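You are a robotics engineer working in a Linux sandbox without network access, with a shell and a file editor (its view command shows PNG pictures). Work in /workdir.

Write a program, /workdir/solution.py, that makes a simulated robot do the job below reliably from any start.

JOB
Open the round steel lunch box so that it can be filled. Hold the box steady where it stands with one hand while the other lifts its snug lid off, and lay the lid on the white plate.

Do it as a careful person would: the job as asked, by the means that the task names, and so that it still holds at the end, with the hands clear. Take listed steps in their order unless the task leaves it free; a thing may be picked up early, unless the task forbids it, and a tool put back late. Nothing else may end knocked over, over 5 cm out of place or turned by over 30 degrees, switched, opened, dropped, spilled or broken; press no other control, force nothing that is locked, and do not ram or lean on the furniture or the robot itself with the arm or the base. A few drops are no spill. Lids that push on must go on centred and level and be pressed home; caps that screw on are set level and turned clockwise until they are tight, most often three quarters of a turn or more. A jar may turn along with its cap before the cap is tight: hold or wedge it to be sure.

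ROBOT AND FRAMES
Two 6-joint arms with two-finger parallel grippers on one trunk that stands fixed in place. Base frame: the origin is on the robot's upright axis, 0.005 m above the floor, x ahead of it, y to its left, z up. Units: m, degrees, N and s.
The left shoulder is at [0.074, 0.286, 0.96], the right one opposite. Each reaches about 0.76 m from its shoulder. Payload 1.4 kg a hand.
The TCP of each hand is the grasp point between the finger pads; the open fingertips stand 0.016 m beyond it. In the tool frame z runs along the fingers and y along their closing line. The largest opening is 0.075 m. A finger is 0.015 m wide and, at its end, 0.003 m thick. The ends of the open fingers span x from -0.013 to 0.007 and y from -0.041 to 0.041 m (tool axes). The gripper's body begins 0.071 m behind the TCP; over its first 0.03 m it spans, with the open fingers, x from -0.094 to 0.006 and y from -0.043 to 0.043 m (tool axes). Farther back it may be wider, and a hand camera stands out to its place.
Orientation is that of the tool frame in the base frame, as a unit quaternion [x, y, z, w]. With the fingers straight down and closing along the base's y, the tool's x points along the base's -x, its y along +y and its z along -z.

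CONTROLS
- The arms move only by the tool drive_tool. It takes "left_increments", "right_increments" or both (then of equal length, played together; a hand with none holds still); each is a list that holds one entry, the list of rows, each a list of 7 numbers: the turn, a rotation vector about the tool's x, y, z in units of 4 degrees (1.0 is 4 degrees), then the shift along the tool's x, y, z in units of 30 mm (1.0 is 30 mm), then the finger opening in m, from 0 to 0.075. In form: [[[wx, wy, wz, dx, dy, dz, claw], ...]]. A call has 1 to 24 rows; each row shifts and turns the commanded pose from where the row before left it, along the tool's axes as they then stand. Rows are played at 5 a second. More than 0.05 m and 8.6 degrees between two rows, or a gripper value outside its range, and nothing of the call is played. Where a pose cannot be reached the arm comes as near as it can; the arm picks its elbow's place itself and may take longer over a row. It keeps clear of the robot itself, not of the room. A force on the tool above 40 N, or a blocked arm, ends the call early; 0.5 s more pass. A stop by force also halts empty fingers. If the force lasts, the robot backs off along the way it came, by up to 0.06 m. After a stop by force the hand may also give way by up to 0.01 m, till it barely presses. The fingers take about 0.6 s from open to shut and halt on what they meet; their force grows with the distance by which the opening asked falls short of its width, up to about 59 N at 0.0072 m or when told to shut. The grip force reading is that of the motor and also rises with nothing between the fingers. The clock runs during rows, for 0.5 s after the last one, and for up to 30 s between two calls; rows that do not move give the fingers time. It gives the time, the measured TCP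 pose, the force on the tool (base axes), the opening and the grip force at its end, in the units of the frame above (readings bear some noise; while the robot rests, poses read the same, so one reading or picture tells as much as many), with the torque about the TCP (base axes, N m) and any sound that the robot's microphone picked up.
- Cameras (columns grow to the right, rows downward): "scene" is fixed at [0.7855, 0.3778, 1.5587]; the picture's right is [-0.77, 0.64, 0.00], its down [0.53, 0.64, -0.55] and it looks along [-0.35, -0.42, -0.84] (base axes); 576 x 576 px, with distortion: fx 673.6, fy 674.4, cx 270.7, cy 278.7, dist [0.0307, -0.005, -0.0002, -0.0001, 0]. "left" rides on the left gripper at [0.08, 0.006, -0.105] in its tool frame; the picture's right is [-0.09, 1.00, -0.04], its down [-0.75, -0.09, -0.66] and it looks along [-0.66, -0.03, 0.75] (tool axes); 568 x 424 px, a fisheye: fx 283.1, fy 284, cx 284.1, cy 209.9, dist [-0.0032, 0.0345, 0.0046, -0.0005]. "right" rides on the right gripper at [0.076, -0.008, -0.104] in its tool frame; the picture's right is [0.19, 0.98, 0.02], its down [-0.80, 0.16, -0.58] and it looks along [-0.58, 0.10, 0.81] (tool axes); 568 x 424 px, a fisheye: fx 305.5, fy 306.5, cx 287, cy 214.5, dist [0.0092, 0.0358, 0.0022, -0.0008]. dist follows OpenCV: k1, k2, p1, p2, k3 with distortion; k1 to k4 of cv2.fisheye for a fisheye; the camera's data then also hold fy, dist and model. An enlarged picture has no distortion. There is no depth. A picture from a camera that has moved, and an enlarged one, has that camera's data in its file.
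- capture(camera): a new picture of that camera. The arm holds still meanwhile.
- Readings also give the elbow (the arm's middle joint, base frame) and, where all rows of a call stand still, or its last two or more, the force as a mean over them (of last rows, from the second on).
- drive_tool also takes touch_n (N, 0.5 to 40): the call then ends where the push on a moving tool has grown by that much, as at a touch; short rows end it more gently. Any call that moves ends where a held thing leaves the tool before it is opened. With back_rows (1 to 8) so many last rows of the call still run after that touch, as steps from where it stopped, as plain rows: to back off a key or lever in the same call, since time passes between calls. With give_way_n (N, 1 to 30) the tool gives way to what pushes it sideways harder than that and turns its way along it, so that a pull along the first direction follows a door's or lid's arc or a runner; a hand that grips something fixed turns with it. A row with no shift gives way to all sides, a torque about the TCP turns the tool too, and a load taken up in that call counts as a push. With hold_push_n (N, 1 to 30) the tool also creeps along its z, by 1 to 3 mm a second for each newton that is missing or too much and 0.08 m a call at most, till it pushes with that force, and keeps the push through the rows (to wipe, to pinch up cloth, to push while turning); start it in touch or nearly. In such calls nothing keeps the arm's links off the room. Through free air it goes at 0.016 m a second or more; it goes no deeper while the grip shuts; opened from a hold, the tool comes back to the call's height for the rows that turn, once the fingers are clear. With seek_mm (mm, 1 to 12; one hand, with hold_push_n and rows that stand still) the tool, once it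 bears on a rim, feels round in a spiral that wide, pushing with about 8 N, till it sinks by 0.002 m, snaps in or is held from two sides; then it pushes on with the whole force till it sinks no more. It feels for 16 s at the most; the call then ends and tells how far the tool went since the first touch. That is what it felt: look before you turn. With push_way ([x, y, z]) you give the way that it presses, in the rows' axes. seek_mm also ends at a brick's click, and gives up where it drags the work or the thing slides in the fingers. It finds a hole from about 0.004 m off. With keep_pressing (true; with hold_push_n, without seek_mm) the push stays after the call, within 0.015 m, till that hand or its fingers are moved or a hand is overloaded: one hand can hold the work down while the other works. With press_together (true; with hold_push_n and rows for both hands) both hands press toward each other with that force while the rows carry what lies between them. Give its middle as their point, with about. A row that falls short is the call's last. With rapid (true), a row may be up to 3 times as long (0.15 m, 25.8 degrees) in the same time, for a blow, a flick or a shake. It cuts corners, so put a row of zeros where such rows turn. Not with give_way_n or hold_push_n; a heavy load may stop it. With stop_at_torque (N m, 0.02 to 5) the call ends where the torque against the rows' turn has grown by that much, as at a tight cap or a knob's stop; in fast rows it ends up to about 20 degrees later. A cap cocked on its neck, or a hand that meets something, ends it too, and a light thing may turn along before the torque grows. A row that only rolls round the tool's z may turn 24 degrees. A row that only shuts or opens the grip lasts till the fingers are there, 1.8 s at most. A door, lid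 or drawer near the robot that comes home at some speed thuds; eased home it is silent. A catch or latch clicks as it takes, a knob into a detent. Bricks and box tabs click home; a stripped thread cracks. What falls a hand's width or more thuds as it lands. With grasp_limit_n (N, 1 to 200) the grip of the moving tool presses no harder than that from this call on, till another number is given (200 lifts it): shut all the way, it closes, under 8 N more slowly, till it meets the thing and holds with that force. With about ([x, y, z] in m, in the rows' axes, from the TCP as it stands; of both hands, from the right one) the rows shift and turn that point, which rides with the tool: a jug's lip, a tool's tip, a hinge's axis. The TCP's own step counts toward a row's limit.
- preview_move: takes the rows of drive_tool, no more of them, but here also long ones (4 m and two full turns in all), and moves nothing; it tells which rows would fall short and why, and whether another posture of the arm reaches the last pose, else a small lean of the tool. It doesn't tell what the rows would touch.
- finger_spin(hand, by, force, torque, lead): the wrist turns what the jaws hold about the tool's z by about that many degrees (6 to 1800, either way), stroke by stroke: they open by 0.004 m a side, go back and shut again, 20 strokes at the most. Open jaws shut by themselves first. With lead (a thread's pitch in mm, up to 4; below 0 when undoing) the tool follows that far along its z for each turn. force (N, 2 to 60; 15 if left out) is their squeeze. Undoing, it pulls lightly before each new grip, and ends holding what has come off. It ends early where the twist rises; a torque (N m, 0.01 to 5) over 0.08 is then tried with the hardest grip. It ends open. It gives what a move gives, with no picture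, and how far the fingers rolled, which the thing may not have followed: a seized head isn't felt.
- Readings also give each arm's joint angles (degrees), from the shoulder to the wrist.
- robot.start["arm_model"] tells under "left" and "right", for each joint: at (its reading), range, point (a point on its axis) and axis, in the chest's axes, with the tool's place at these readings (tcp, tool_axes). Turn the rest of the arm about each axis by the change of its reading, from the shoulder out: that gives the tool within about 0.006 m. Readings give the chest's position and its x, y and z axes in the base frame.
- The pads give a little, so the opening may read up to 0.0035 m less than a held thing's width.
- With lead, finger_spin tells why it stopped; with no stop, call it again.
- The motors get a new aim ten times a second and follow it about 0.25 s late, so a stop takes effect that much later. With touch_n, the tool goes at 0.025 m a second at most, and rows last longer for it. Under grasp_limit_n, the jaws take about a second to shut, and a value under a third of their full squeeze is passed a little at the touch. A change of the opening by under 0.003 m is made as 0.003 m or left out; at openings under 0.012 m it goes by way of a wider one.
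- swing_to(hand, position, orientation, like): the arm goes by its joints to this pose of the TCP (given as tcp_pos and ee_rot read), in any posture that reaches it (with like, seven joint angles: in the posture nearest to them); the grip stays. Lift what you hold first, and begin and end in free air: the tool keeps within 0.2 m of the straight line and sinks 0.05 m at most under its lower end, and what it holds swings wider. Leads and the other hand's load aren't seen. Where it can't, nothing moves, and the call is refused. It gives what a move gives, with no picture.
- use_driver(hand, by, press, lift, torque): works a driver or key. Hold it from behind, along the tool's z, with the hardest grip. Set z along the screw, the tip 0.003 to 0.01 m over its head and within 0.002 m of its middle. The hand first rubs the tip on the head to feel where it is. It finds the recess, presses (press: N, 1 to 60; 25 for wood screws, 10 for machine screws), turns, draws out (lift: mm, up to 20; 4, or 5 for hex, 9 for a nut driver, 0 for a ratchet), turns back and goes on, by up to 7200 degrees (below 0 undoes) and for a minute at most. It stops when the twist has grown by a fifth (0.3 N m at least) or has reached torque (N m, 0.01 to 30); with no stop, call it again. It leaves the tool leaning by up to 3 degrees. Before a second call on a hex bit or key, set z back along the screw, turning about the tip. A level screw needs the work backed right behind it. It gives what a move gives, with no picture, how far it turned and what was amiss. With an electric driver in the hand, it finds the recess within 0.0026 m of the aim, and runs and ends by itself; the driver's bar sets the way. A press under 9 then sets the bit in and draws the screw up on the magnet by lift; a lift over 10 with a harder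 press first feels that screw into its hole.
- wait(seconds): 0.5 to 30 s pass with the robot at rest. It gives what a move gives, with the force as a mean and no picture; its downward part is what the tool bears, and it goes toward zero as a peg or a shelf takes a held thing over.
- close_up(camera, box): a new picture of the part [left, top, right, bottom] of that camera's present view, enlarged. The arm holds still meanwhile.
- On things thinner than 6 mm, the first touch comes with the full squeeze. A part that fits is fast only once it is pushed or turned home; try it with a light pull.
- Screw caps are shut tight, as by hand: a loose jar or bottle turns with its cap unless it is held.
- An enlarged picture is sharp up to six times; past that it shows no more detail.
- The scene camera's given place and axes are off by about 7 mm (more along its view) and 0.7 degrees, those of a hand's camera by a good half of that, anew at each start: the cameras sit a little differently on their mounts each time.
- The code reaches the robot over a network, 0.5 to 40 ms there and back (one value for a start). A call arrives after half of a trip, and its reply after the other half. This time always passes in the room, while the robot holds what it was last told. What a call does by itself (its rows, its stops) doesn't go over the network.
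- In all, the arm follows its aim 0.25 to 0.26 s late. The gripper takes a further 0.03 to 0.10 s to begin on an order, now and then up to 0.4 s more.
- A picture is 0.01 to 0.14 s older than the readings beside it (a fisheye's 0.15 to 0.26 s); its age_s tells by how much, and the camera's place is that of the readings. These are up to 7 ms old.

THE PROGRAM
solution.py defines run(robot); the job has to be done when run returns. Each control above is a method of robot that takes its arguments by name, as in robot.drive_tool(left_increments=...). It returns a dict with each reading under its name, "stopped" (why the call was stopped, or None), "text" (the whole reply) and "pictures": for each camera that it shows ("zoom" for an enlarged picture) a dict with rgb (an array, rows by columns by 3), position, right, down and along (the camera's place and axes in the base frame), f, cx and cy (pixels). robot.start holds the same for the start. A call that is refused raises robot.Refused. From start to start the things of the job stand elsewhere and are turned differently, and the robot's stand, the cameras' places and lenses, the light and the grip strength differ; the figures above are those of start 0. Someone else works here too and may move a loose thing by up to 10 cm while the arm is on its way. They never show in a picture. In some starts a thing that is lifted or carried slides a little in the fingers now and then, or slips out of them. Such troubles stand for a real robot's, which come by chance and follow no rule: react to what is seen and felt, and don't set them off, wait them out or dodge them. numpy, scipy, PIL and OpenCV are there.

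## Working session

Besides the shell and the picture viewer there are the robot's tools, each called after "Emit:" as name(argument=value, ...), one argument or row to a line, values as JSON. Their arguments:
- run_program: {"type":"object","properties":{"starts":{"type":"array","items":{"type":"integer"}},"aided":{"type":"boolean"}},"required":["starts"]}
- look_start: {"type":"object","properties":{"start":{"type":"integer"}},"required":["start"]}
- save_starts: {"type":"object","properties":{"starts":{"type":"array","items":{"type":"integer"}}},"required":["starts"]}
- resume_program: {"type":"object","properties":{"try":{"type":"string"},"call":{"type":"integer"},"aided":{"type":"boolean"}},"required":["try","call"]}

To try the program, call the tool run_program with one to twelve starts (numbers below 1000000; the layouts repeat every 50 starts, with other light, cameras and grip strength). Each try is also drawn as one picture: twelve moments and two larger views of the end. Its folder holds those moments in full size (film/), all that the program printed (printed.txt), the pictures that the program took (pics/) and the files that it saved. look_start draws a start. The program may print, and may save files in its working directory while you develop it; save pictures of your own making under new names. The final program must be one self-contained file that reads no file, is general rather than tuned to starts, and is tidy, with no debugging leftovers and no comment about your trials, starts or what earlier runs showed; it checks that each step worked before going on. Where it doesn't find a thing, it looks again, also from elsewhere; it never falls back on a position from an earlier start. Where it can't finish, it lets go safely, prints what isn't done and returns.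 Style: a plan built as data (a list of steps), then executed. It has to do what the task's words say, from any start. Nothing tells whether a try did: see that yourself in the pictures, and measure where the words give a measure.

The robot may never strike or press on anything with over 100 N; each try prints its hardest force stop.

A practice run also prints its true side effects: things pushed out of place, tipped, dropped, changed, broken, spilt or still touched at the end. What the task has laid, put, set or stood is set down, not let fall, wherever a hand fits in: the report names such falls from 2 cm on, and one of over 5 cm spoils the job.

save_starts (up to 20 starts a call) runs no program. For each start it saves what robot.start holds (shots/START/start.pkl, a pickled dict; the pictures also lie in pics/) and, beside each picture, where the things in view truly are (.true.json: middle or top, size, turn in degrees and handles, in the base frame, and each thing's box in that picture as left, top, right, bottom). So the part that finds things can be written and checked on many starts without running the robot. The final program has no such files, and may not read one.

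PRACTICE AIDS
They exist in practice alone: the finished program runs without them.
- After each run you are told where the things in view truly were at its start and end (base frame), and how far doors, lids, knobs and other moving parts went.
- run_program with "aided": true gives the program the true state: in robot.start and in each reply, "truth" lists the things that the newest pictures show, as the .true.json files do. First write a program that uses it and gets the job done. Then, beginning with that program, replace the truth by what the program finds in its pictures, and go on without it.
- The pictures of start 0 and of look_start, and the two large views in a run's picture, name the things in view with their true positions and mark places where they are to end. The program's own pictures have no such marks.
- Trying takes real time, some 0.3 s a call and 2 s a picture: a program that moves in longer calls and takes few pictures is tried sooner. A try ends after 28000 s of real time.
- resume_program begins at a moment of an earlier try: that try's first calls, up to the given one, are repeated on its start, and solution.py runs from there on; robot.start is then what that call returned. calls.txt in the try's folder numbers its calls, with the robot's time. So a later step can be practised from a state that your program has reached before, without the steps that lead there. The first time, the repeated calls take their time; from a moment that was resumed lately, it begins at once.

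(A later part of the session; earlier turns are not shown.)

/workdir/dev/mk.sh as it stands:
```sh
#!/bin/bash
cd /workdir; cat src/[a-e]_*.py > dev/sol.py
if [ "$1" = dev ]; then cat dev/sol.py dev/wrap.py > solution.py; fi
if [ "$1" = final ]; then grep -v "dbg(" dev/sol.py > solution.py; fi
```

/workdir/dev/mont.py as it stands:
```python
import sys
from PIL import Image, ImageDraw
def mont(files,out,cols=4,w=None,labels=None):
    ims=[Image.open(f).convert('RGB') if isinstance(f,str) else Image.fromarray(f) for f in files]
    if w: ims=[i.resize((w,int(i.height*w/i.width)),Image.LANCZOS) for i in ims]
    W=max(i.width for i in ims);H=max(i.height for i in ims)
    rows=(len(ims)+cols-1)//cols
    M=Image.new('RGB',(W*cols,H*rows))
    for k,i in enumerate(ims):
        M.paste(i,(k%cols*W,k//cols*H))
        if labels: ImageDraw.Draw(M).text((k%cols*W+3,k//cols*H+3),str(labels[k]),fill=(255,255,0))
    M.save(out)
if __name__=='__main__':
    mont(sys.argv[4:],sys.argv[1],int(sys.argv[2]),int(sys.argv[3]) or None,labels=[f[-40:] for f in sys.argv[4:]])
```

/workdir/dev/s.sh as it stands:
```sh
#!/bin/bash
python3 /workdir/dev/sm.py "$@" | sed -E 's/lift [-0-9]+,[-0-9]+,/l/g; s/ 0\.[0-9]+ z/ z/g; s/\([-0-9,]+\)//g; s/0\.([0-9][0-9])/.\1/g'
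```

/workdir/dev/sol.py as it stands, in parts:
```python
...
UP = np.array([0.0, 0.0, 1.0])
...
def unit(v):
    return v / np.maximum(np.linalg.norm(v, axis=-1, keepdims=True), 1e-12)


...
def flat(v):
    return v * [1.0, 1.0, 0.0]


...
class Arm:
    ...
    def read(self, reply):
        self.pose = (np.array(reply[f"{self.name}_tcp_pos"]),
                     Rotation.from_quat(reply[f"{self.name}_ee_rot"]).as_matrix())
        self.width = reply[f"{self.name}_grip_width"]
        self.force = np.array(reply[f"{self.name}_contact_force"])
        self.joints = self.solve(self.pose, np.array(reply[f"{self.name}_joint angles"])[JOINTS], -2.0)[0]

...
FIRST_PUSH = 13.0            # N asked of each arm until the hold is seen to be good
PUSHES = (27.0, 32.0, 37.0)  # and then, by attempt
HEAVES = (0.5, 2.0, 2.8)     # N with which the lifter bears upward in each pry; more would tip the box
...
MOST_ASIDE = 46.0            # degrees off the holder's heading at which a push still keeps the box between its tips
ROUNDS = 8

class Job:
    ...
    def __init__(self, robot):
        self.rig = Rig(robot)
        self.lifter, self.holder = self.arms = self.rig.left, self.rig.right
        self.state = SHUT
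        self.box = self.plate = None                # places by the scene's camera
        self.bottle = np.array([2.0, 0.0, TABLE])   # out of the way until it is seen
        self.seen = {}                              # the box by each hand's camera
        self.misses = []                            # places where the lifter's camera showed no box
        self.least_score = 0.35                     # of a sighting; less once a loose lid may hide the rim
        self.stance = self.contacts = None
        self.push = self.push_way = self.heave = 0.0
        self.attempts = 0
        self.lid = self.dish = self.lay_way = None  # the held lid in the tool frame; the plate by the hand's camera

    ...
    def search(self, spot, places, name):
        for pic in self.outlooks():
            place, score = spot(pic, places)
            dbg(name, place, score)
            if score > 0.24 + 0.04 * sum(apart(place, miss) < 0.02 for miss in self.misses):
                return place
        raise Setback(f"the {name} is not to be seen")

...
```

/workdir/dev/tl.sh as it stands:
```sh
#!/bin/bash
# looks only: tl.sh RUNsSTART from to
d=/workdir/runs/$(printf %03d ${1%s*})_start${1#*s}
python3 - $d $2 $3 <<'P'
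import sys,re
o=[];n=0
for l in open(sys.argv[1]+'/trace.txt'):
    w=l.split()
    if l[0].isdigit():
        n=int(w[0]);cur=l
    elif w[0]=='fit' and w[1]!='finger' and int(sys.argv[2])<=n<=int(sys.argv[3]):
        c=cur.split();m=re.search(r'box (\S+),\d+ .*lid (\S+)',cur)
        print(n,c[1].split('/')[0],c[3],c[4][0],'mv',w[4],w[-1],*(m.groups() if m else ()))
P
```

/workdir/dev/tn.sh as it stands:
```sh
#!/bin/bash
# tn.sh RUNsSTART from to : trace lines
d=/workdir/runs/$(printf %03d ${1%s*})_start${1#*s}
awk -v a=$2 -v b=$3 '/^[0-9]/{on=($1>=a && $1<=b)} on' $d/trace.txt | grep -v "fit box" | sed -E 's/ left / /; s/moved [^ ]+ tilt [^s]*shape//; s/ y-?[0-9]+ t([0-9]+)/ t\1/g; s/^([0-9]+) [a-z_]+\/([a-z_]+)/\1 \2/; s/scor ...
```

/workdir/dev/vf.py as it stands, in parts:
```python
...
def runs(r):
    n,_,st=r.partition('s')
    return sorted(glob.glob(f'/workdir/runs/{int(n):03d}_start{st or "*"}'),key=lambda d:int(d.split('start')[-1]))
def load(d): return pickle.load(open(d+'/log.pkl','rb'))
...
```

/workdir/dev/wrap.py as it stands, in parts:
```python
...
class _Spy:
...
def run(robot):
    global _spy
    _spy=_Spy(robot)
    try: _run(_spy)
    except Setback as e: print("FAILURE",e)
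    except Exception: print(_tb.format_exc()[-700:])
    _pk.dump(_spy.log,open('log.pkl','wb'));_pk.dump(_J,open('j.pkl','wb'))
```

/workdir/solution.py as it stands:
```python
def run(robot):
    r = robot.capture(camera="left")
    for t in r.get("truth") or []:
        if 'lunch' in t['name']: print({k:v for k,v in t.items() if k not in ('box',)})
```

Emit:
resume_program(
  try="042_start7018",
  call=61,
  aided=true,
)

```text
start 7018: the program ran to its end; ended at 45 s after 1 calls; force stops 0; side effects: tiffin is still touched; tiffin/cap is still touched; picture: runs/044_start7018/film.png
truly, at the start (base frame, m): steel lunch box middle [0.613, 0.069, 0.803], turned -3.0 degrees; snack plate middle [0.499, 0.242, 0.762], turned 2.0 degrees; lunch box lid middle [0.613, 0.069, 0.861], turned -3.0 degrees; nozzle cap middle [0.713, 0.116, 0.94], turned -52.0 degrees
truly, at the end (base frame, m): steel lunch box middle [0.615, 0.07, 0.808], turned -5.0 degrees; snack plate middle [0.499, 0.242, 0.762], turned 2.0 degrees; lunch box lid middle [0.615, 0.064, 0.865], turned -5.0 degrees; ketchup bottle middle [0.713, 0.116, 0.833], turned -52.0 degrees; nozzle cap middle [0.713, 0.116, 0.94], turned -52.0 degrees; jar cap middle [0.812, 0.161, 0.826], turned 63.0 degrees; chilli flakes jar middle [0.812, 0.161, 0.784], turned 63.0 degrees; jar cap middle [0.823, 0.028, 0.826], turned -167.0 degrees; oregano jar middle [0.823, 0.028, 0.784], turned -167.0 degrees; fork middle [0.877, 0.101, 0.837], turned 140.0 degrees; spoon middle [0.895, 0.056, 0.836], turned -99.0 degrees; cutlery holder middle [0.899, 0.083, 0.81], turned 1.0 degrees; spoon middle [0.925, 0.093, 0.836], turned 21.0 degrees; fan of folded napkins middle [0.989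, 0.129, 0.813], turned 92.0 degrees; napkin holder middle [0.998, 0.107, 0.793], turned 92.0 degrees; fan of folded napkins middle [1.006, 0.084, 0.818], turned 92.0 degrees
{'name': 'steel lunch box', 'centre': [0.615, 0.07, 0.808], 'size': [0.11, 0.11, 0.1], 'yaw': -5.0, 'tilt': 6, 'foot_top_z': [0.752, 0.865]}
{'name': 'lunch box lid', 'centre': [0.615, 0.064, 0.865], 'size': [0.114, 0.114, 0.014], 'yaw': -5.0, 'tilt': 6, 'foot_top_z': [0.851, 0.879]}
```

Emit:
resume_program(
  try="042_start7018",
  call=77,
  aided=true,
)

```text
start 7018: the program ran to its end; ended at 57 s after 1 calls; force stops 0; side effects: tiffin is still touched; picture: runs/045_start7018/film.png
truly, at the start (base frame, m): steel lunch box middle [0.613, 0.069, 0.803], turned -3.0 degrees; snack plate middle [0.499, 0.242, 0.762], turned 2.0 degrees; lunch box lid middle [0.613, 0.069, 0.861], turned -3.0 degrees; nozzle cap middle [0.713, 0.116, 0.94], turned -52.0 degrees
truly, at the end (base frame, m): steel lunch box middle [0.613, 0.069, 0.803], turned -3.0 degrees; snack plate middle [0.499, 0.242, 0.762], turned 2.0 degrees; lunch box lid middle [0.613, 0.069, 0.86], turned -3.0 degrees; ketchup bottle middle [0.713, 0.116, 0.833], turned -52.0 degrees; nozzle cap middle [0.713, 0.116, 0.94], turned -52.0 degrees; jar cap middle [0.812, 0.161, 0.826], turned 63.0 degrees; jar cap middle [0.823, 0.028, 0.826], turned -167.0 degrees; chilli flakes jar middle [0.812, 0.161, 0.784], turned 63.0 degrees; oregano jar middle [0.823, 0.028, 0.784], turned -167.0 degrees; fork middle [0.877, 0.101, 0.837], turned 140.0 degrees; spoon middle [0.895, 0.056, 0.836], turned -99.0 degrees; cutlery holder middle [0.899, 0.083, 0.81], turned 1.0 degrees; spoon middle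 [0.925, 0.093, 0.836], turned 21.0 degrees; fan of folded napkins middle [0.989, 0.129, 0.813], turned 92.0 degrees; napkin holder middle [0.998, 0.107, 0.793], turned 92.0 degrees; fan of folded napkins middle [1.006, 0.084, 0.818], turned 92.0 degrees
{'name': 'steel lunch box', 'centre': [0.613, 0.069, 0.803], 'size': [0.11, 0.11, 0.1], 'yaw': -3.0, 'tilt': 0, 'foot_top_z': [0.753, 0.853]}
{'name': 'lunch box lid', 'centre': [0.613, 0.069, 0.86], 'size': [0.114, 0.114, 0.014], 'yaw': -3.0, 'tilt': 0, 'foot_top_z': [0.853, 0.867]}
```

```bash
cd /workdir && cat > dev/t22.py <<'E'
import sys,re,glob
rows=[]
for n in sys.argv[1:]:
  for d in sorted(glob.glob(f'/workdir/runs/{int(n):03d}_start*')):
    try: T=open(d+'/trace.txt').read().split('\n'); X=open(d+'/texts.txt').read()
    except: continue
    pops=[int(m) for m in re.findall(r'#(\d+) heard: .*pop',X)]
    last=None;cur=None;tag='';lz=rz=0
    for l in T:
        if not l: continue
        if l[0].isdigit():
            w=l.split();k=int(w[0]);tag=w[1]
            m=re.search(r'L \S+,(\d+) F (\S+) w(\S+) .*R \S+,(\d+) F',l)
            if m:
                if tag.startswith('pry/press'):
                    if cur is None: cur=dict(d=d.split('/')[-1].replace('_start','s'),pre=dict(last),steps=[],z0=(lz,rz));rows.append(cur)
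                    cur['steps'].append(dict(pop=k in pops,dz=int(m[1])-cur['z0'][0],rz=int(m[4])-cur['z0'][1],w=float(m[3])))
                else: cur=None
                lz,rz=int(m[1]),int(m[4])
        else:
            m=re.search(r's\S+ r\d+ z(\S+) a\S+ p(\S+)',l)
            if m:
                if cur: cur['steps'][-1].update(z=float(m[1]),p=float(m[2]))
                else: last=dict(z=float(m[1]),p=float(m[2]))
            m=re.search(r'N (\d+)/',l)
            if m and not cur and last: last['N']=int(m[1])
            m=re.search(r'askew (\S+)',l)
            if m and last: last['a']=m[1]
ok=[r for r in rows if r['steps'][0]['pop']]
print(len(rows),'pries;',len(ok),'popped at first')
import numpy as np
A=np.array([[r['pre']['z'],r['pre']['p'],r['pre'].get('N',0),r['steps'][0].get('z',np.nan)-r['pre']['z'],r['steps'][0].get('p',np.nan),r['steps'][0]['dz']-r['steps'][0]['w']/2,r['steps'][0]['rz']] for r in ok])
np.set_printoptions(precision=1,suppress=True)
print('z p N slip p2 tiprise rz');print(np.nanpercentile(A,[0,10,50,90,100],axis=0))
for r in rows:
    if not r['steps'][0]['pop']: print(r['d'],*r['pre'].values(),'|',' | '.join(f"{'POP ' if s['pop'] else ''}dz{s['dz']} rz{s['rz']} w{s['w']} z{s.get('z')} p{s.get('p')}" for s in r['steps']))
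E
python3 dev/t22.py 28 29 30 31 32 33 34 35 36 37 38 39 40 41 42 43
```

```text
87 pries; 61 popped at first
z p N slip p2 tiprise rz
[[-16.2  -3.9  11.   -8.6  -4.6  -5.2  -3. ]
 [-12.8  -3.7  18.   -3.1  -3.8  -2.7  -1. ]
 [-11.1  -3.3  22.   -0.5  -2.8  -0.3   0. ]
 [ -8.8  -2.7  24.    0.1  -2.    1.    0. ]
 [ -6.5  -2.2  24.    1.8   0.2   2.3   1. ]]
032s11 -7.7 -2.1 18 | dz0 rz-1 w11.8 z-14.8 p-2.1 | dz-2 rz-1 w15.6 z-18.9 p-1.8
032s11 -10.7 -4.0 13 | dz2 rz0 w14.4 z-16.6 p-3.6 | dz0 rz0 w18.6 z-20.6 p-2.7
032s11 -11.1 -3.1 15 | dz2 rz0 w14.8 z-17.0 p-1.5 | dz1 rz0 w18.6 z-20.7 p-1.3
032s11 -14.0 -2.0 16 | dz4 rz0 w17.9 z-20.2 p-1.1 | dz3 rz-1 w21.7 z-24.2 p-0.9
032s19 -9.7 -3.1 23 | dz7 rz-1 w13.3 z-10.5 p-0.7 | dz8 rz-1 w17.0 z-11.8 p-1.6
032s2 -10.7 -2.5 22 | dz7 rz-1 w14.6 z-12.0 p-1.9 | dz9 rz-1 w18.6 z-12.0 p-1.2
032s2 -11.3 -2.4 23 | dz7 rz-1 w15.0 z-14.1 p-2.2 | dz9 rz0 w18.8 z-14.1 p-1.6
032s22 -9.3 -3.7 20 | dz2 rz0 w12.0 z-13.7 p-3.5 | POP dz3 rz0 w16.7 z-15.6 p-1.8
033s11 -10.7 -2.8 16 | dz3 rz-1 w14.4 z-16.7 p-2.4 | dz2 rz-2 w18.2 z-20.3 p-2.0 | dz3 rz-4 w22.0 z-23.8 p-2.2
033s11 -6.9 -2.4 17 | dz2 rz-1 w10.6 z-13.3 p-2.2 | dz2 rz-3 w14.4 z-17.1 p-1.9 | dz1 rz-4 w18.6 z-21.8 p-2.4
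033s11 -10.5 -2.9 16 | dz3 rz0 w14.4 z-16.6 p-1.7 | dz2 rz-1 w18.2 z-20.3 p-1.5 | dz3 rz-3 w21.7 z-23.9 p-1.4
033s11 -13.8 -2.7 16 | dz0 rz-5 w17.9 zNone pNone
033s61 -8.0 -3.1 17 | dz2 rz0 w11.5 z-13.8 p-2.2 | dz1 rz-1 w15.4 z-17.9 p-1.7 | dz1 rz-3 w19.8 z-22.0 p-3.0
033s61 -11.3 -2.5 18 | dz3 rz-1 w15.6 z-17.6 p-2.7 | dz2 rz-2 w19.3 z-21.5 p-2.4 | dz2 rz-3 w22.8 z-24.6 p-2.3
033s61 -6.0 -2.8 18 | dz1 rz0 w9.4 z-11.5 p-2.6 | dz-1 rz-1 w14.3 z-16.5 p-2.5 | dz-1 rz-2 w17.7 z-19.8 p-2.7
033s61 -13.6 -3.2 15 | dz4 rz0 w17.5 z-19.8 p-2.4 | dz4 rz-1 w21.2 z-23.7 p-2.0 | dz2 rz-2 w24.6 z-27.4 p-1.6
034s11 -11.4 -3.0 15 | dz3 rz1 w14.1 z-16.8 p-0.3 | dz4 rz0 w18.2 z-20.8 p-0.6 | dz9 rz0 w23.6 z-23.4 p-2.4
034s111 -15.5 -2.6 18 | dz15 rz1 w19.6 zNone pNone
035s16 -12.4 -3.0 23 | dz4 rz0 w15.5 z-17.0 p-2.4 | POP dz6 rz0 w20.9 z-19.2 p-2.8
036s172 -8.7 -3.1 21 | dz26 rz-24 w13.1 zNone pNone
042s10023 -13.5 -3.3 19 19/30 | dz5 rz-1 w17.7 z-15.0 p-1.3
042s6017 -9.3 -3.0 23 17/7 | dz1 rz0 w12.0 z-14.7 p-2.5 | POP dz3 rz0 w17.1 z-16.1 p-3.4
042s7018 -8.9 -3.5 23 20/9 | dz11 rz-4 w11.2 z-14.0 p-8.8 | dz22 rz-5 w16.9 z-15.6 p-16.9 | dz25 rz-5 w20.7 z-15.7 p-17.5
042s7018 -12.7 -3.7 28 17/17 | dz6 rz-1 w15.2 z-18.0 p-3.6 | dz18 rz-3 w20.1 z-21.8 p-8.2 | dz23 rz-3 w25.1 z-21.3 p-13.5
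042s9020 -12.3 -3.2 22 15/33 | dz3 rz0 w15.2 z-16.6 p-2.1 | dz2 rz0 w19.2 z-20.6 p-2.0 | POP dz4 rz0 w24.5 z-22.2 p-2.1
043s10023 -13.6 -3.7 20 20/27 | dz9 rz0 w17.7 z-12.7 p-4.1
```

```bash
cd /workdir && sed -n 76,90p runs/042_start7018/calls.txt | tr '\n' ';'; echo; bash dev/s.sh 42s10023; cat runs/042_start10023/printed.txt | cut -c1-150; bash dev/tl.sh 42s10023 40 250 | awk '{printf "%s; ", $0}'; echo; bash dev/s.sh 43s10023
```

```text
76 55.8 s preview_move;77 57.1 s drive_tool;78 57.1 s preview_move;79 58.7 s drive_tool;80 58.7 s preview_move;81 60.6 s drive_tool;82 62.3 s swing_to;83 63.5 s swing_to;84 63.5 s capture;85 63.6 s capture;86 63.7 s capture;87 63.9 s capture;88 64.3 s capture;89 65.8 s preview_move;90 71.2 s drive_tool;
10023: -78/-60/0/74 H-8.7 N12/13 K16/29 H-9.2 N21/27 K18/27 H-9.1 N19/25 K19/27 N21/27 l5 z-8.8 | S r56 z-7.9 l1 z1.4 -76/-58/0/74 -78/-60/0/72 H-13.3 N9/13 K18/30 H-13.6 N21/25 K18/30 H-13.7 N23/25 K18/30 H-13.5 N19/25 K19/30 N19/25 l-1 z-15.0 | S r55 z-14.7 l0 z0.8 -76/-58/0/70 -76/-58/0/70 -76/-58/0/70 -76/-58/0/70 H-17.2 N12/13 K22/29 H-3.9 N12/13 K17/36 H-26.4 N9/13 K11/41 H-22.6 N13/13 K20/34 H-12.4 N10/13 K20/35 H-9.9 N18/23 K20/35 H-11.4 N18/23 K19/36 min .27
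Could not get a finger under the lid: the fingertip has not lifted the lid's edge
Could not take the box between the right fingertips: the right hand does not get to its place by the box
Could not get a finger under the lid: the fingertip has not lifted the lid's edge
Could not take the box between the right fingertips: the right camera does not show the box where it was
Could not take the box between the right fingertips: the right camera does not show the box where it was
Could not take the box between the right fingertips: the right camera does not show the box where it was
Could not hold the box fast: it does not stand squarely between the hands
Could not bring the hands over the box: the left camera does not show the box where it was
Not done: the lid has not been seen lying on the plate. It was last taken to be fast on the box.
43 bears_well 18 l mv -3,-7,1 0.55; 56 bears_well 19 l mv -3,-4,-0 0.56; 61 bears_well 20 l mv -0,0,-1 0.55; 67 pry 21 l mv -0,-1,0 0.45; 80 home_in 22 l mv -0,10,-1 0.32; 83 home_in 23 l mv 2,4,0 0.32; 86 home_in 24 l mv 2,-1,1 0.33; 89 slip_under 25 l mv -4,-3,-1 0.32; 92 slip_under 26 l mv -2,-3,3 0.41; 112 hover 34 l mv 33,-9,-28 0.37; 118 stand_off 38 r mv -13,13,-12 0.41; 119 stand_off 39 l mv 1,-2,-2 0.41; 122 cradle 40 r mv -1,5,5 0.35; 129 home_in 41 r mv 4,8,-0 0.30; 136 home_in 42 r mv 2,6,1 0.32; 141 home_in 43 r mv 3,7,1 0.34; 159 hover 51 l mv 30,-6,-29 0.45; 165 stand_off 55 r mv -15,17,-6 0.48; 166 stand_off 56 l mv 5,-5,2 0.47; 169 cradle 57 r mv 3,-3,-0 0.34; 172 home_in 58 r mv 4,9,1 0.31; 175 home_in 59 r mv 2,0,-7 0.30; 178 home_in 60 r mv 1,1,0 0.29; 185 home_in 61 l mv 14,17,8 0.46; 192 home_in 62 l mv -1,6,-0 0.43; 195 home_in 63 l mv -0,0,1 0.47; 200 bears_well 64 l mv -5,-8,1 0.46; 213 bears_well 65 l mv -1,-5,1 0.44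; 218 bears_well 66 l mv 1,1,1 0.46; 223 bears_well 67 l mv -0,-1,-1 0.43; 229 pry 68 l mv 1,-1,-1 0.31; 242 home_in 69 l mv -1,9,-2 0.40; 245 home_in 70 l mv 2,4,0 0.38; 248 home_in 71 l mv -0,-0,-1 0.41; 
10023: -78/-60/0/74 H-13.0 N10/13 K15/30 H-12.7 N21/27 K17/28 H-13.1 N22/27 K17/28 N20/27 l4 z-13.4 | S r55 z-10.1 l2 z1.9 -78/-60/0/74 H-13.9 N8/13 K17/28 H-13.6 N20/27 K20/27 N22/27 l6 z-12.7 | S r55 z-9.5 l11 z9.4 L.45 P.71 L.53 P.58 L.46 onpl.00/.46 min .34
```

```bash
cd /workdir && python3 dev/vf.py 4 400 42s10023:21,24,25,26,39,41,43,68 43s10023:pry#0,slip_under#0,slip_under#1,slip_under#3; bash dev/tn.sh 43s10023 62 100
```

```text
65 press L 655,-14,823 F 6,19,-7 w17.1 g0 | N 20/27
66 lid_lift PIC 21 box 657,-76,790 t0 lid 657,-76,851 t3 | fit loose 672,-84,824  0,3,4 0.47 | s0.47 r55 z-13.4 a-77 p-2.9
68 relax L 655,-14,823 F 5,18,-7 w17.1 g0 
70 press L 660,-4,824 F -4,1,-0 w16.8 g0 
72 back_off L 656,15,822 F 5,-1,-5 w16.8 g0 
74 home_in L 664,-11,851 F -1,2,-3 w75.1 g0 
76 home_in L 663,-12,853 F 4,1,-0 w75.1 g0 
78 home_in L 664,-12,856 F 2,0,-0 w75.1 g0 
79 look PIC 22 box 658,-77,790 t0 lid 656,-72,847 t0 | s0.35 r56 z-11.4 a-83 p10.0
81 home_in L 665,-6,861 F 2,-1,-0 w75.1 g0 
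83 home_in L 665,-6,857 F 6,-2,-3 w75.1 g0 
84 look PIC 23 box 658,-77,790 t0 lid 656,-72,847 t0 | s0.37 r60 z-10.3 a-84 p10.1
86 home_in L 665,-3,858 F -1,-0,-0 w75.1 g0 
87 look PIC 24 box 658,-77,790 t0 lid 656,-72,847 t0 | s0.37 r62 z-9.4 a-83 p9.6
89 press L 658,-15,858 F 8,-0,-2 w75.1 g0 
90 look PIC 25 box 658,-77,790 t0 lid 656,-72,847 t0 | s0.36 r55 z-10.1 a-77 p9.7
92 slip_under L 657,-14,855 F -0,2,-0 w32.8 g0 
93 lid_lift PIC 26 box 658,-77,793 t3 lid 656,-78,852 t5 | fit loose 672,-80,827  -2,3,2 0.44 | s0.44 r55 z1.9 a-77 p7.2
95 back_off L 654,4,857 F 10,-2,-3 w32.8 g0 
97 withdraw L 637,38,860 F 7,-2,-1 w32.8 g0 
99 withdraw L 636,37,955 F -0,0,-2 w32.8 g0 
100 park L 254,96,991 F 0,1,-2 w32.8 g0 
```

View /workdir/dev/m1.png

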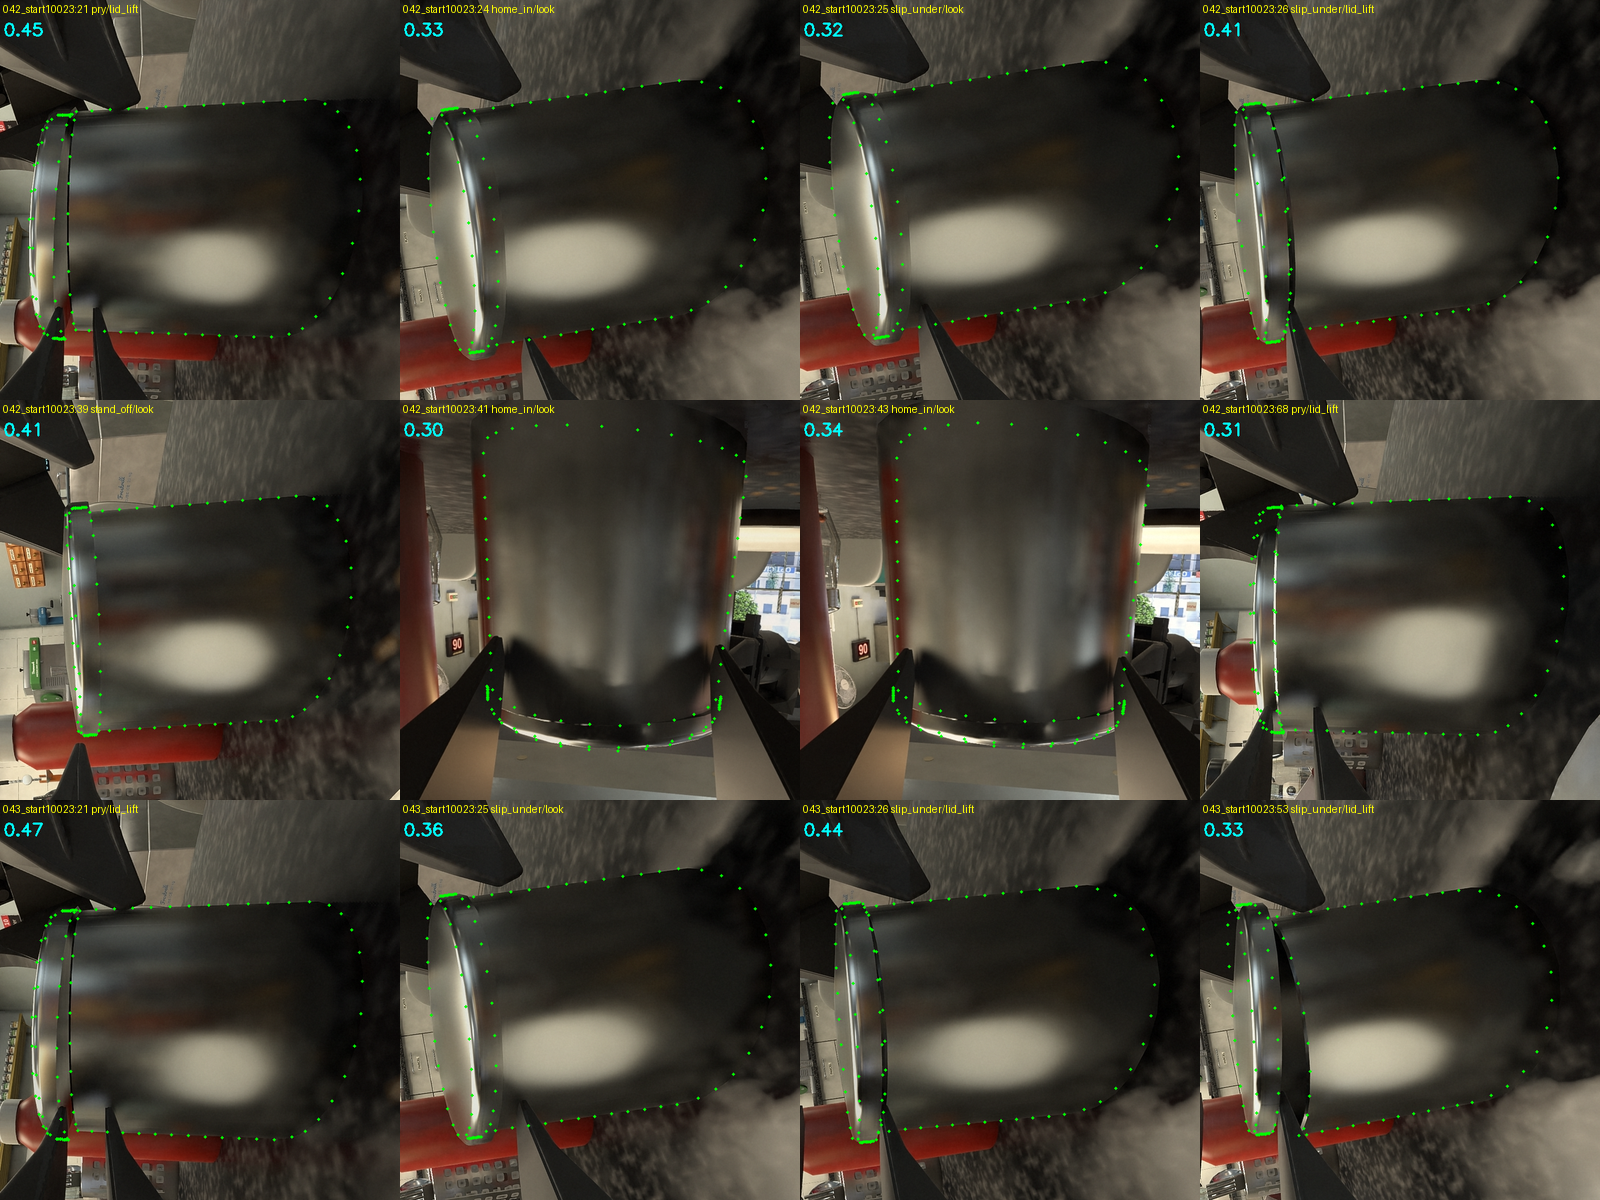

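```bash
cd /workdir && cp -r src src_ctx5 && bash dev/mk.sh dev && sed -i 's/self.least_score = 0.35 /self.least_score = 0.26 /; s/^PUSHES = (27.0, 32.0, 37.0)/PUSHES = (32.0, 37.0)/; s/^ROUNDS = 8/ROUNDS = 3/' solution.py && grep -n "least_score = 0\|^PUSHES\|^ROUNDS" solution.py; grep -l "has not lifted" runs/0[234]*/printed.txt | tr '\n' ' '
```

```text
812:PUSHES = (32.0, 37.0)  # and then, by attempt
817:ROUNDS = 3
831:        self.least_score = 0.26                     # of a sighting; less once a loose lid may hide the rim
runs/032_start19/printed.txt runs/032_start2/printed.txt runs/041_start206/printed.txt runs/041_start210/printed.txt runs/042_start10023/printed.txt runs/043_start10023/printed.txt 
```

Emit:
resume_program(
  try="042_start7018",
  call=83,
  aided=true,
)

```text
start 7018: the program ran to its end; ended at 64 s after 0 calls; force stops 0; side effects: none; picture: runs/046_start7018/film.png
truly, at the start (base frame, m): steel lunch box middle [0.613, 0.069, 0.803], turned -3.0 degrees; snack plate middle [0.499, 0.242, 0.762], turned 2.0 degrees; lunch box lid middle [0.613, 0.069, 0.861], turned -3.0 degrees; nozzle cap middle [0.713, 0.116, 0.94], turned -52.0 degrees
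truly, at the end (base frame, m): steel lunch box middle [0.613, 0.069, 0.803], turned -3.0 degrees; snack plate middle [0.499, 0.242, 0.762], turned 2.0 degrees; lunch box lid middle [0.613, 0.069, 0.86], turned -3.0 degrees; nozzle cap middle [0.713, 0.116, 0.94], turned -52.0 degrees
Traceback (most recent call last):
  File "solution.py", line 1273, in run
    try: _run(_spy)
         ~~~~^^^^^^
  File "solution.py", line 1196, in run
    job = Job(robot)
  File "solution.py", line 824, in __init__
    self.rig = Rig(robot)
               ~~~^^^^^^^
  File "solution.py", line 599, in __init__
    self.left, self.right = Arm(robot.start, "left"), Arm(robot.start, "right")
                            ~~~^^^^^^^^^^^^^^^^^^^^^
  File "solution.py", line 452, in __init__
    self.first_view = start["pictures"][name], self.pose
                      ~~~~~~~~~~~~~~~~~^^^^^^
KeyError: 'left'
```

```bash
cd /workdir && python3 - <<'E'
p='dev/wrap.py';s=open(p).read()
s=s.replace("""    global _spy
    _spy=_Spy(robot)""","""    global _spy
    for _c in('scene','left','right'):
        if _c not in robot.start['pictures']: robot.start['pictures'][_c]=robot.capture(camera=_c)['pictures'][_c]
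    _spy=_Spy(robot)""")
open(p,'w').write(s)
E
bash dev/mk.sh dev && sed -i 's/self.least_score = 0.35 /self.least_score = 0.26 /; s/^PUSHES = (27.0, 32.0, 37.0)/PUSHES = (32.0, 37.0)/; s/^ROUNDS = 8/ROUNDS = 3/' solution.py
```

```text
(no output)
```

Emit:
resume_program(
  try="042_start7018",
  call=83,
  aided=true,
)

```text
start 7018: the program ran to its end; ended at 152 s after 118 calls; force stops 0; side effects: none; picture: runs/047_start7018/film.png
truly, at the start (base frame, m): steel lunch box middle [0.613, 0.069, 0.803], turned -3.0 degrees; snack plate middle [0.499, 0.242, 0.762], turned 2.0 degrees; lunch box lid middle [0.613, 0.069, 0.861], turned -3.0 degrees; nozzle cap middle [0.713, 0.116, 0.94], turned -52.0 degrees
truly, at the end (base frame, m): steel lunch box middle [0.616, 0.071, 0.803], turned -5.0 degrees; snack plate middle [0.499, 0.242, 0.762], turned 2.0 degrees; lunch box lid middle [0.496, 0.239, 0.764], turned 19.0 degrees; nozzle cap middle [0.713, 0.116, 0.94], turned -52.0 degrees
Done: the box is open and its lid lies on the plate.
```

```bash
cd /workdir && grep -i "heard" runs/047*/texts.txt; bash dev/tn.sh 47s7018 18 90 R | grep -v "home_in L\|relax" | cut -c1-190
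```

```text
#58 heard: pop
18 look PIC 11 right box 613,69,803 t0 lid 613,69,860 t0 | s0.54 r75 z-3.2 a87
19 look PIC 12 box 613,69,803 t0 lid 613,69,860 t0 | s0.39 r89 z11.8 a-76 p1.0
21 cradle L 593,175,858 F -5,-0,4 w0.0 g38 | R 603,2,845 F -7,-3,2 w75.0 g0 
22 look PIC 13 right box 613,69,803 t0 lid 613,69,860 t0 | s0.41 r54 z-9.8 a85
27 look PIC 14 right box 613,70,803 t0 lid 614,70,860 t0 | s0.37 r42 z-12.6 a85
30 look PIC 15 box 614,70,803 t0 lid 614,70,860 t0 | s0.41 r65 z-8.0 a-83 p-3.6
33 look PIC 16 box 614,70,803 t0 lid 614,70,860 t0 | s0.41 r64 z-9.5 a-87 p-3.5
35 press L 611,145,834 F -1,2,0 w0.0 g38 | R 603,17,844 F 4,-1,0 w75.0 g0 
37 press L 610,141,835 F 2,11,-2 w0.0 g38 | R 600,21,844 F 11,-9,-1 w75.0 g0 
38 look PIC 17 box 613,70,803 t0 lid 614,70,860 t0 | s0.44 r56 z-9.7 a-84 p-3.4 | N 10/13 | askew 17/13
51 press L 608,135,835 F -2,27,-1 w0.0 g38 | R 596,28,846 F 14,-24,-1 w75.1 g0 
53 hold L 609,136,834 F -3,29,-1 w0.0 g38 | R 597,28,845 F 11,-26,1 w73.7 g9 
54 look PIC 18 box 614,70,803 t0 lid 615,70,860 t0 | s0.45 r55 z-10.1 a-86 p-3.3 | N 28/32 | askew 18/11
58 press L 611,134,840 F 3,26,-7 w13.6 g0 | R 598,26,844 F -7,-30,2 w73.7 g9 | N 27/32
59 lid_lift PIC 19 box 615,68,803 t0 lid 616,68,863 t2 | fit loose 617,63,847  1,-4,5 0.46 | s0.46 r55 z-12.3 a-87 p-2.2
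63 press L 614,145,842 F -1,-0,-1 w13.8 g0 | R 605,14,839 F 2,0,-0 w75.0 g0 
65 back_off L 613,164,844 F 7,1,-5 w13.8 g0 | R 605,14,839 F 3,0,-1 w75.0 g0 
68 look PIC 20 box 615,69,803 t0 lid 615,69,862 t0 | s0.48 r57 z-15.2 a-86 p11.9
71 look PIC 21 box 615,69,803 t0 lid 615,69,862 t0 | s0.46 r63 z-7.3 a-87 p11.1
73 press L 611,136,884 F -2,3,1 w74.6 g0 | R 604,17,843 F 3,1,-1 w75.0 g0 
74 look PIC 22 box 615,70,803 t0 lid 615,70,862 t0 | s0.46 r56 z-7.0 a-84 p11.4
76 slip_under L 609,131,882 F -3,0,0 w38.9 g0 | R 605,16,843 F -2,-2,1 w75.0 g0 
77 lid_lift PIC 23 box 616,70,803 t0 lid 615,66,865 t6 | fit loose 618,72,852  -6,-0,10 0.36 | s0.36 r47 z8.5 a-79 p11.6
79 take_off L 614,113,885 F 3,1,-2 w38.9 g0 | R 605,16,843 F -2,-3,1 w75.0 g0 
81 take_off L 614,113,885 F 3,0,0 w11.3 g55 | R 605,16,843 F -1,-2,1 w75.0 g0 
83 take_off L 606,136,932 F 5,-0,-2 w11.3 g55 | R 605,17,843 F -2,-2,0 w75.0 g0 
84 check_grip PIC 24 box 616,70,803 t0 lid 603,80,924 t16 | fit lid 607,90,914   0.47 | [13.635  6.65  50.919] [15.964  9.58  46.125]
85 track_bottle PIC 25 scene box 616,70,803 t0 lid 603,80,924 t16
86 track_bottle PIC 26 box 616,70,803 t0 lid 603,80,924 t16
87 track_bottle PIC 27 right box 616,70,803 t0 lid 603,80,924 t16 | bottle [0.71  0.115 0.745]
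89 carry L 545,196,932 F 6,0,-3 w11.3 g55 | R 605,17,844 F -2,-2,1 w75.0 g0 
```

```bash
cd /workdir && cat >> dev/t22.py <<'E'
if 'all' in __import__('os').environ.get('M',''):
    o={}
    for r in rows:
        s=r['steps'][0]
        if 'z' in s and r['pre'].get('N',0)>=19: o.setdefault(int(r['d'].split('s')[1])%50,[]).append(f"{-r['pre']['z']:.0f}/{-r['pre']['p']:.1f}/N{r['pre']['N']}:{r['pre']['z']-s['z']:.0f}{'' if s['pop'] else 'X'}")
    for k in sorted(o): print(k,*o[k])
E
M=all python3 dev/t22.py 28 29 30 31 32 33 34 35 36 37 38 39 40 41 42 43 47 | tail -28 | grep -v "^04"
```

```text
2 12/3.8/N22:0 11/2.5/N22:1X 11/2.4/N23:3X 12/3.6/N23:-0 15/3.7/N23:0
3 10/3.3/N22:1 11/3.4/N22:-0
4 12/3.6/N21:0
5 12/3.0/N20:0
6 12/2.5/N23:9
7 9/3.5/N21:0
8 8/3.0/N22:2 10/2.9/N23:2
9 14/3.0/N23:2 10/3.5/N22:0
10 9/3.5/N23:1 10/3.7/N23:2
11 12/2.6/N20:0 12/3.8/N23:4 11/2.9/N22:1 11/2.7/N21:0
12 11/3.3/N24:0 8/3.3/N24:1
13 11/3.6/N23:0 12/3.3/N22:3
14 13/3.4/N22:0
15 12/2.8/N22:3
16 12/3.0/N23:5X 12/3.2/N24:3
17 9/3.0/N23:1 9/3.0/N23:5X
18 11/3.6/N24:1 9/3.5/N23:5X 13/3.7/N28:5X 10/3.1/N23:0 10/3.3/N28:2
19 11/3.7/N21:0 10/3.1/N23:1X 13/2.5/N24:-0 11/3.1/N23:0
20 9/3.3/N20:1 12/3.2/N22:4X
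21 11/3.9/N24:-2 11/3.7/N21:2 10/3.8/N22:1
22 9/3.7/N20:4X 12/3.3/N22:0 10/2.2/N19:1 11/3.6/N23:1
23 8/3.7/N20:0 9/2.8/N19:-0 14/3.3/N19:2X 13/3.1/N22:0 14/3.7/N20:-1X
24 12/3.9/N23:1 11/3.2/N23:3
25 12/3.5/N22:0 11/2.8/N21:2
26 15/3.6/N24:3 9/3.6/N23:-1
27 8/3.1/N24:3
28 12/3.2/N22:4
29 12/3.3/N23:0
```

```bash
cd /workdir && cat dev/sol.py | head -20; cat > dev/t23.py <<'E'
import sys;sys.path.insert(0,'/workdir/dev')
from vf import *
np.set_printoptions(precision=1,suppress=True)
import collections
S=collections.defaultdict(list)
for r in sys.argv[1:]:
  for d in runs(r):
    prev={}
    for i,e in enumerate(load(d)):
        if e['fits'] and e['fits'][0][0]=='box_outline':
            _,_,g,f=e['fits'][0]
            ax=unit(flat(g['centre']-e['pic']['position']));m=(f['centre']-g['centre'])*1000
            tag=e['tag'].split('/')[0]
            S[e['cam'],prev.get(e['cam']),tag].append([m@ax,m@np.cross(UP,ax),m[2],np.degrees(np.linalg.norm(f['tilt']-g['tilt'])),f['score']*100]);prev[e['cam']]=tag
for k,v in sorted(S.items(),key=str):
    if len(v)>8: print(k,len(v),*np.percentile(v,[2,20,50,80,98],axis=0).T.round().astype(int))
E
python3 dev/t23.py 36 40 42
```

```text
"""Open the round steel lunch box and lay its lid on the white plate.

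Box and lid are both wider than the jaws. The right hand takes the box between
its open fingertips and the left hand pushes it into them from the other side.
The left jaws then spread: one tip stays on the wall, the other lifts the lid
by its overhang. The loose lid is drawn out a little, gripped by its faces,
lifted off and set down on the plate.
"""
from contextlib import suppress
from dataclasses import dataclass, field, replace
from functools import partial
from itertools import product

import cv2
import numpy as np
from scipy.interpolate import interp1d
from scipy.ndimage import gaussian_filter1d, grey_closing, maximum_filter1d
from scipy.spatial.transform import Rotation

UP = np.array([0.0, 0.0, 1.0])
('left', 'bears_well', 'bears_well') 24 [-4  0  1  2  6] [-6 -5 -4  0  1] [-1  0  1  1  9] [0 0 0 1 4] [32 47 53 56 57]
('left', 'bears_well', 'home_in') 17 [-7 -6 -2  1  5] [ 3  6  8 12 13] [-5 -3  0  2  5] [0 0 1 1 2] [29 31 43 47 48]
('left', 'check_hold', 'check_hold') 29 [-1  0  1  2  4] [-7 -5 -4  0  1] [-1  0  1  1  2] [0 0 0 1 1] [46 51 52 55 58]
('left', 'check_hold', 'home_in') 23 [-6 -3 -1  1  3] [ 4  8 10 12 14] [-5 -2 -1  0  4] [0 0 1 1 2] [31 42 47 50 53]
('left', 'close_in', 'home_in') 20 [-2 -1  1  2  3] [-3 -2  0  2  3] [-3 -2  0  1  3] [0 1 1 2 2] [36 38 51 55 57]
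('left', 'home_in', 'bears_well') 20 [-2  0  2  3  4] [-10  -8  -7  -6  -4] [-6  1  1  2 11] [0 0 0 1 1] [30 32 51 54 58]
('left', 'home_in', 'check_hold') 25 [-1  0  1  3  4] [-12  -9  -8  -7  -4] [0 0 1 2 3] [0 0 0 1 1] [47 50 51 55 58]
('left', 'home_in', 'home_in') 100 [-4 -1  0  0  2] [-2  0  1  4  6] [-4 -1  0  1  3] [0 0 0 1 2] [29 36 46 51 55]
('left', 'home_in', 'slip_under') 36 [-4  0  0  2  7] [-6 -6 -4 -3  0] [-2  0  0  1  2] [0 0 0 0 2] [31 38 45 48 51]
('left', 'hover', 'close_in') 21 [-7 -3  1  6 12] [-8 -5 -4 -2  1] [-8 -4 -2  1  3] [0 1 2 5 7] [36 40 45 49 52]
('left', 'hover', 'stand_off') 32 [-6 -3  1  5 15] [-9 -4 -1  1  4] [-8 -4 -1  1  2] [0 0 1 2 5] [34 40 48 50 54]
('left', 'slip_under', 'hover') 9 [-2  3  6 23 27] [ 0  0  1 12 18] [-27  -4  15  16  17] [1 1 3 4 6] [36 37 37 40 45]
('left', 'stand_off', 'home_in') 22 [-3 -1  1  2  4] [-3 -1  1  3 17] [-2 -1  0  0  8] [0 0 1 1 1] [37 50 52 54 55]
('left', 'stand_off', 'hover') 9 [ 3  4  5  8 22] [ 7  7  7 12 18] [-29 -22   5   9   9] [2 2 5 6 6] [35 39 40 44 45]
('left', None, 'hover') 30 [-39  -3   3   9  31] [-17  -5   0  12  21] [-21  -8   8  14  25] [1 1 2 4 5] [35 42 44 47 50]
('right', 'close_in', 'close_in') 23 [-2 -1  1  1  9] [-9 -2  0  1  5] [-7 -1  0  2 12] [0 0 1 1 4] [29 33 44 48 56]
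('right', 'close_in', 'home_in') 21 [-2  0  0  1  2] [-4 -2 -1  0  1] [-2  0  1  2  4] [0 0 0 1 1] [30 33 41 44 48]
('right', 'cradle', 'home_in') 28 [-2 -1  0  1 10] [-3 -1  0  0  1] [-2  0  1  2  4] [0 0 0 1 2] [27 35 42 44 48]
('right', 'home_in', 'close_in') 9 [ 1  3  4  8 37] [-10  -6  -5  -1   3] [ 3  4  4  9 24] [1 1 1 1 5] [31 34 34 37 42]
('right', 'home_in', 'home_in') 13 [-2  0  0  6  9] [-4 -2 -1  0  0] [-7  0  0  1  4] [0 0 0 1 3] [28 30 34 41 44]
('right', 'home_in', 'stand_off') 10 [-2 -2  0  9 11] [ 2  3  4 12 19] [-11  -5   7  12  12] [1 1 1 5 7] [39 42 50 53 56]
('right', 'stand_off', 'cradle') 30 [-2  0  0  1  6] [-3 -1  0  1  4] [-4 -1  0  3  5] [0 0 1 1 4] [25 36 45 48 52]
('right', None, 'close_in') 12 [-1  3  4 12 14] [-5  3  4  7 10] [-12  -5   1  14  21] [1 2 3 4 6] [56 58 60 63 64]
('right', None, 'stand_off') 18 [-2  4  6 12 15] [-8 -3  3 11 19] [-8 -3  5 14 25] [1 1 2 4 8] [56 57 58 61 65]
```

```bash
cd /workdir && bash dev/tl.sh 42s10023 250 600 | awk '{printf "%s; ", $0}'; python3 dev/vf.py 4 400 42s10023:73,slip_under#2,stand_off/look#6,stand_off/look#7,bears_well#7,bears_well#8,bears_well#9,bears_well#10,bears_well#11,bears_well#13,bears_well#-1,hover/look#-1
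```

```text
251 slip_under 72 l mv -1,-5,1 0.40; 254 slip_under 73 l mv -1,-4,3 0.37; 274 hover 81 l mv 16,1,-22 0.37; 280 stand_off 85 r mv -11,1,-5 0.38; 281 stand_off 86 l mv 7,-5,-5 0.34; 284 cradle 87 r mv 3,3,3 0.24; 302 hover 95 l mv 18,0,-25 0.35; 308 stand_off 99 r mv -13,2,-4 0.42; 309 stand_off 100 l mv 4,-5,-3 0.35; 312 cradle 101 r mv 1,7,-3 0.28; 319 home_in 102 r mv 3,0,3 0.25; 337 hover 110 l mv 12,4,-20 0.40; 343 stand_off 114 r mv -6,4,-2 0.42; 344 stand_off 115 l mv 9,-14,-8 0.40; 347 cradle 116 r mv 1,-0,2 0.25; 365 hover 124 l mv 11,5,-20 0.40; 371 stand_off 128 r mv -3,4,-6 0.38; 372 stand_off 129 l mv 9,-13,-9 0.38; 375 cradle 130 r mv 1,0,-6 0.27; 382 home_in 131 r mv -1,-3,3 0.29; 389 home_in 132 l mv 4,11,1 0.31; 392 home_in 133 l mv 2,4,-1 0.29; 395 home_in 134 l mv -0,1,0 0.31; 400 bears_well 135 l mv -6,-4,10 0.30; 413 home_in 136 l mv 9,1,2 0.30; 418 home_in 137 l mv 1,-0,-4 0.29; 421 home_in 138 l mv 0,0,1 0.29; 426 bears_well 139 l mv -2,-8,-10 0.32; 437 home_in 140 l mv 3,8,2 0.28; 444 home_in 141 l mv -2,4,1 0.29; 451 home_in 142 l mv 3,-2,-1 0.31; 456 bears_well 143 l mv -3,-9,12 0.31; 469 home_in 144 l mv 3,8,-6 0.31; 474 home_in 145 l mv 2,3,-4 0.30; 481 home_in 146 l mv -4,-5,-2 0.28; 486 bears_well 147 l mv -4,-8,8 0.31; 497 home_in 148 l mv 11,8,1 0.30; 502 home_in 149 l mv -1,2,6 0.30; 505 home_in 150 l mv -2,2,-3 0.29; 510 bears_well 151 l mv -0,-9,1 0.32; 522 bears_well 152 l mv -7,0,1 0.32; 527 bears_well 153 l mv 3,-10,15 0.32; 553 hover 162 l mv 1,-15,6 0.22; 
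```

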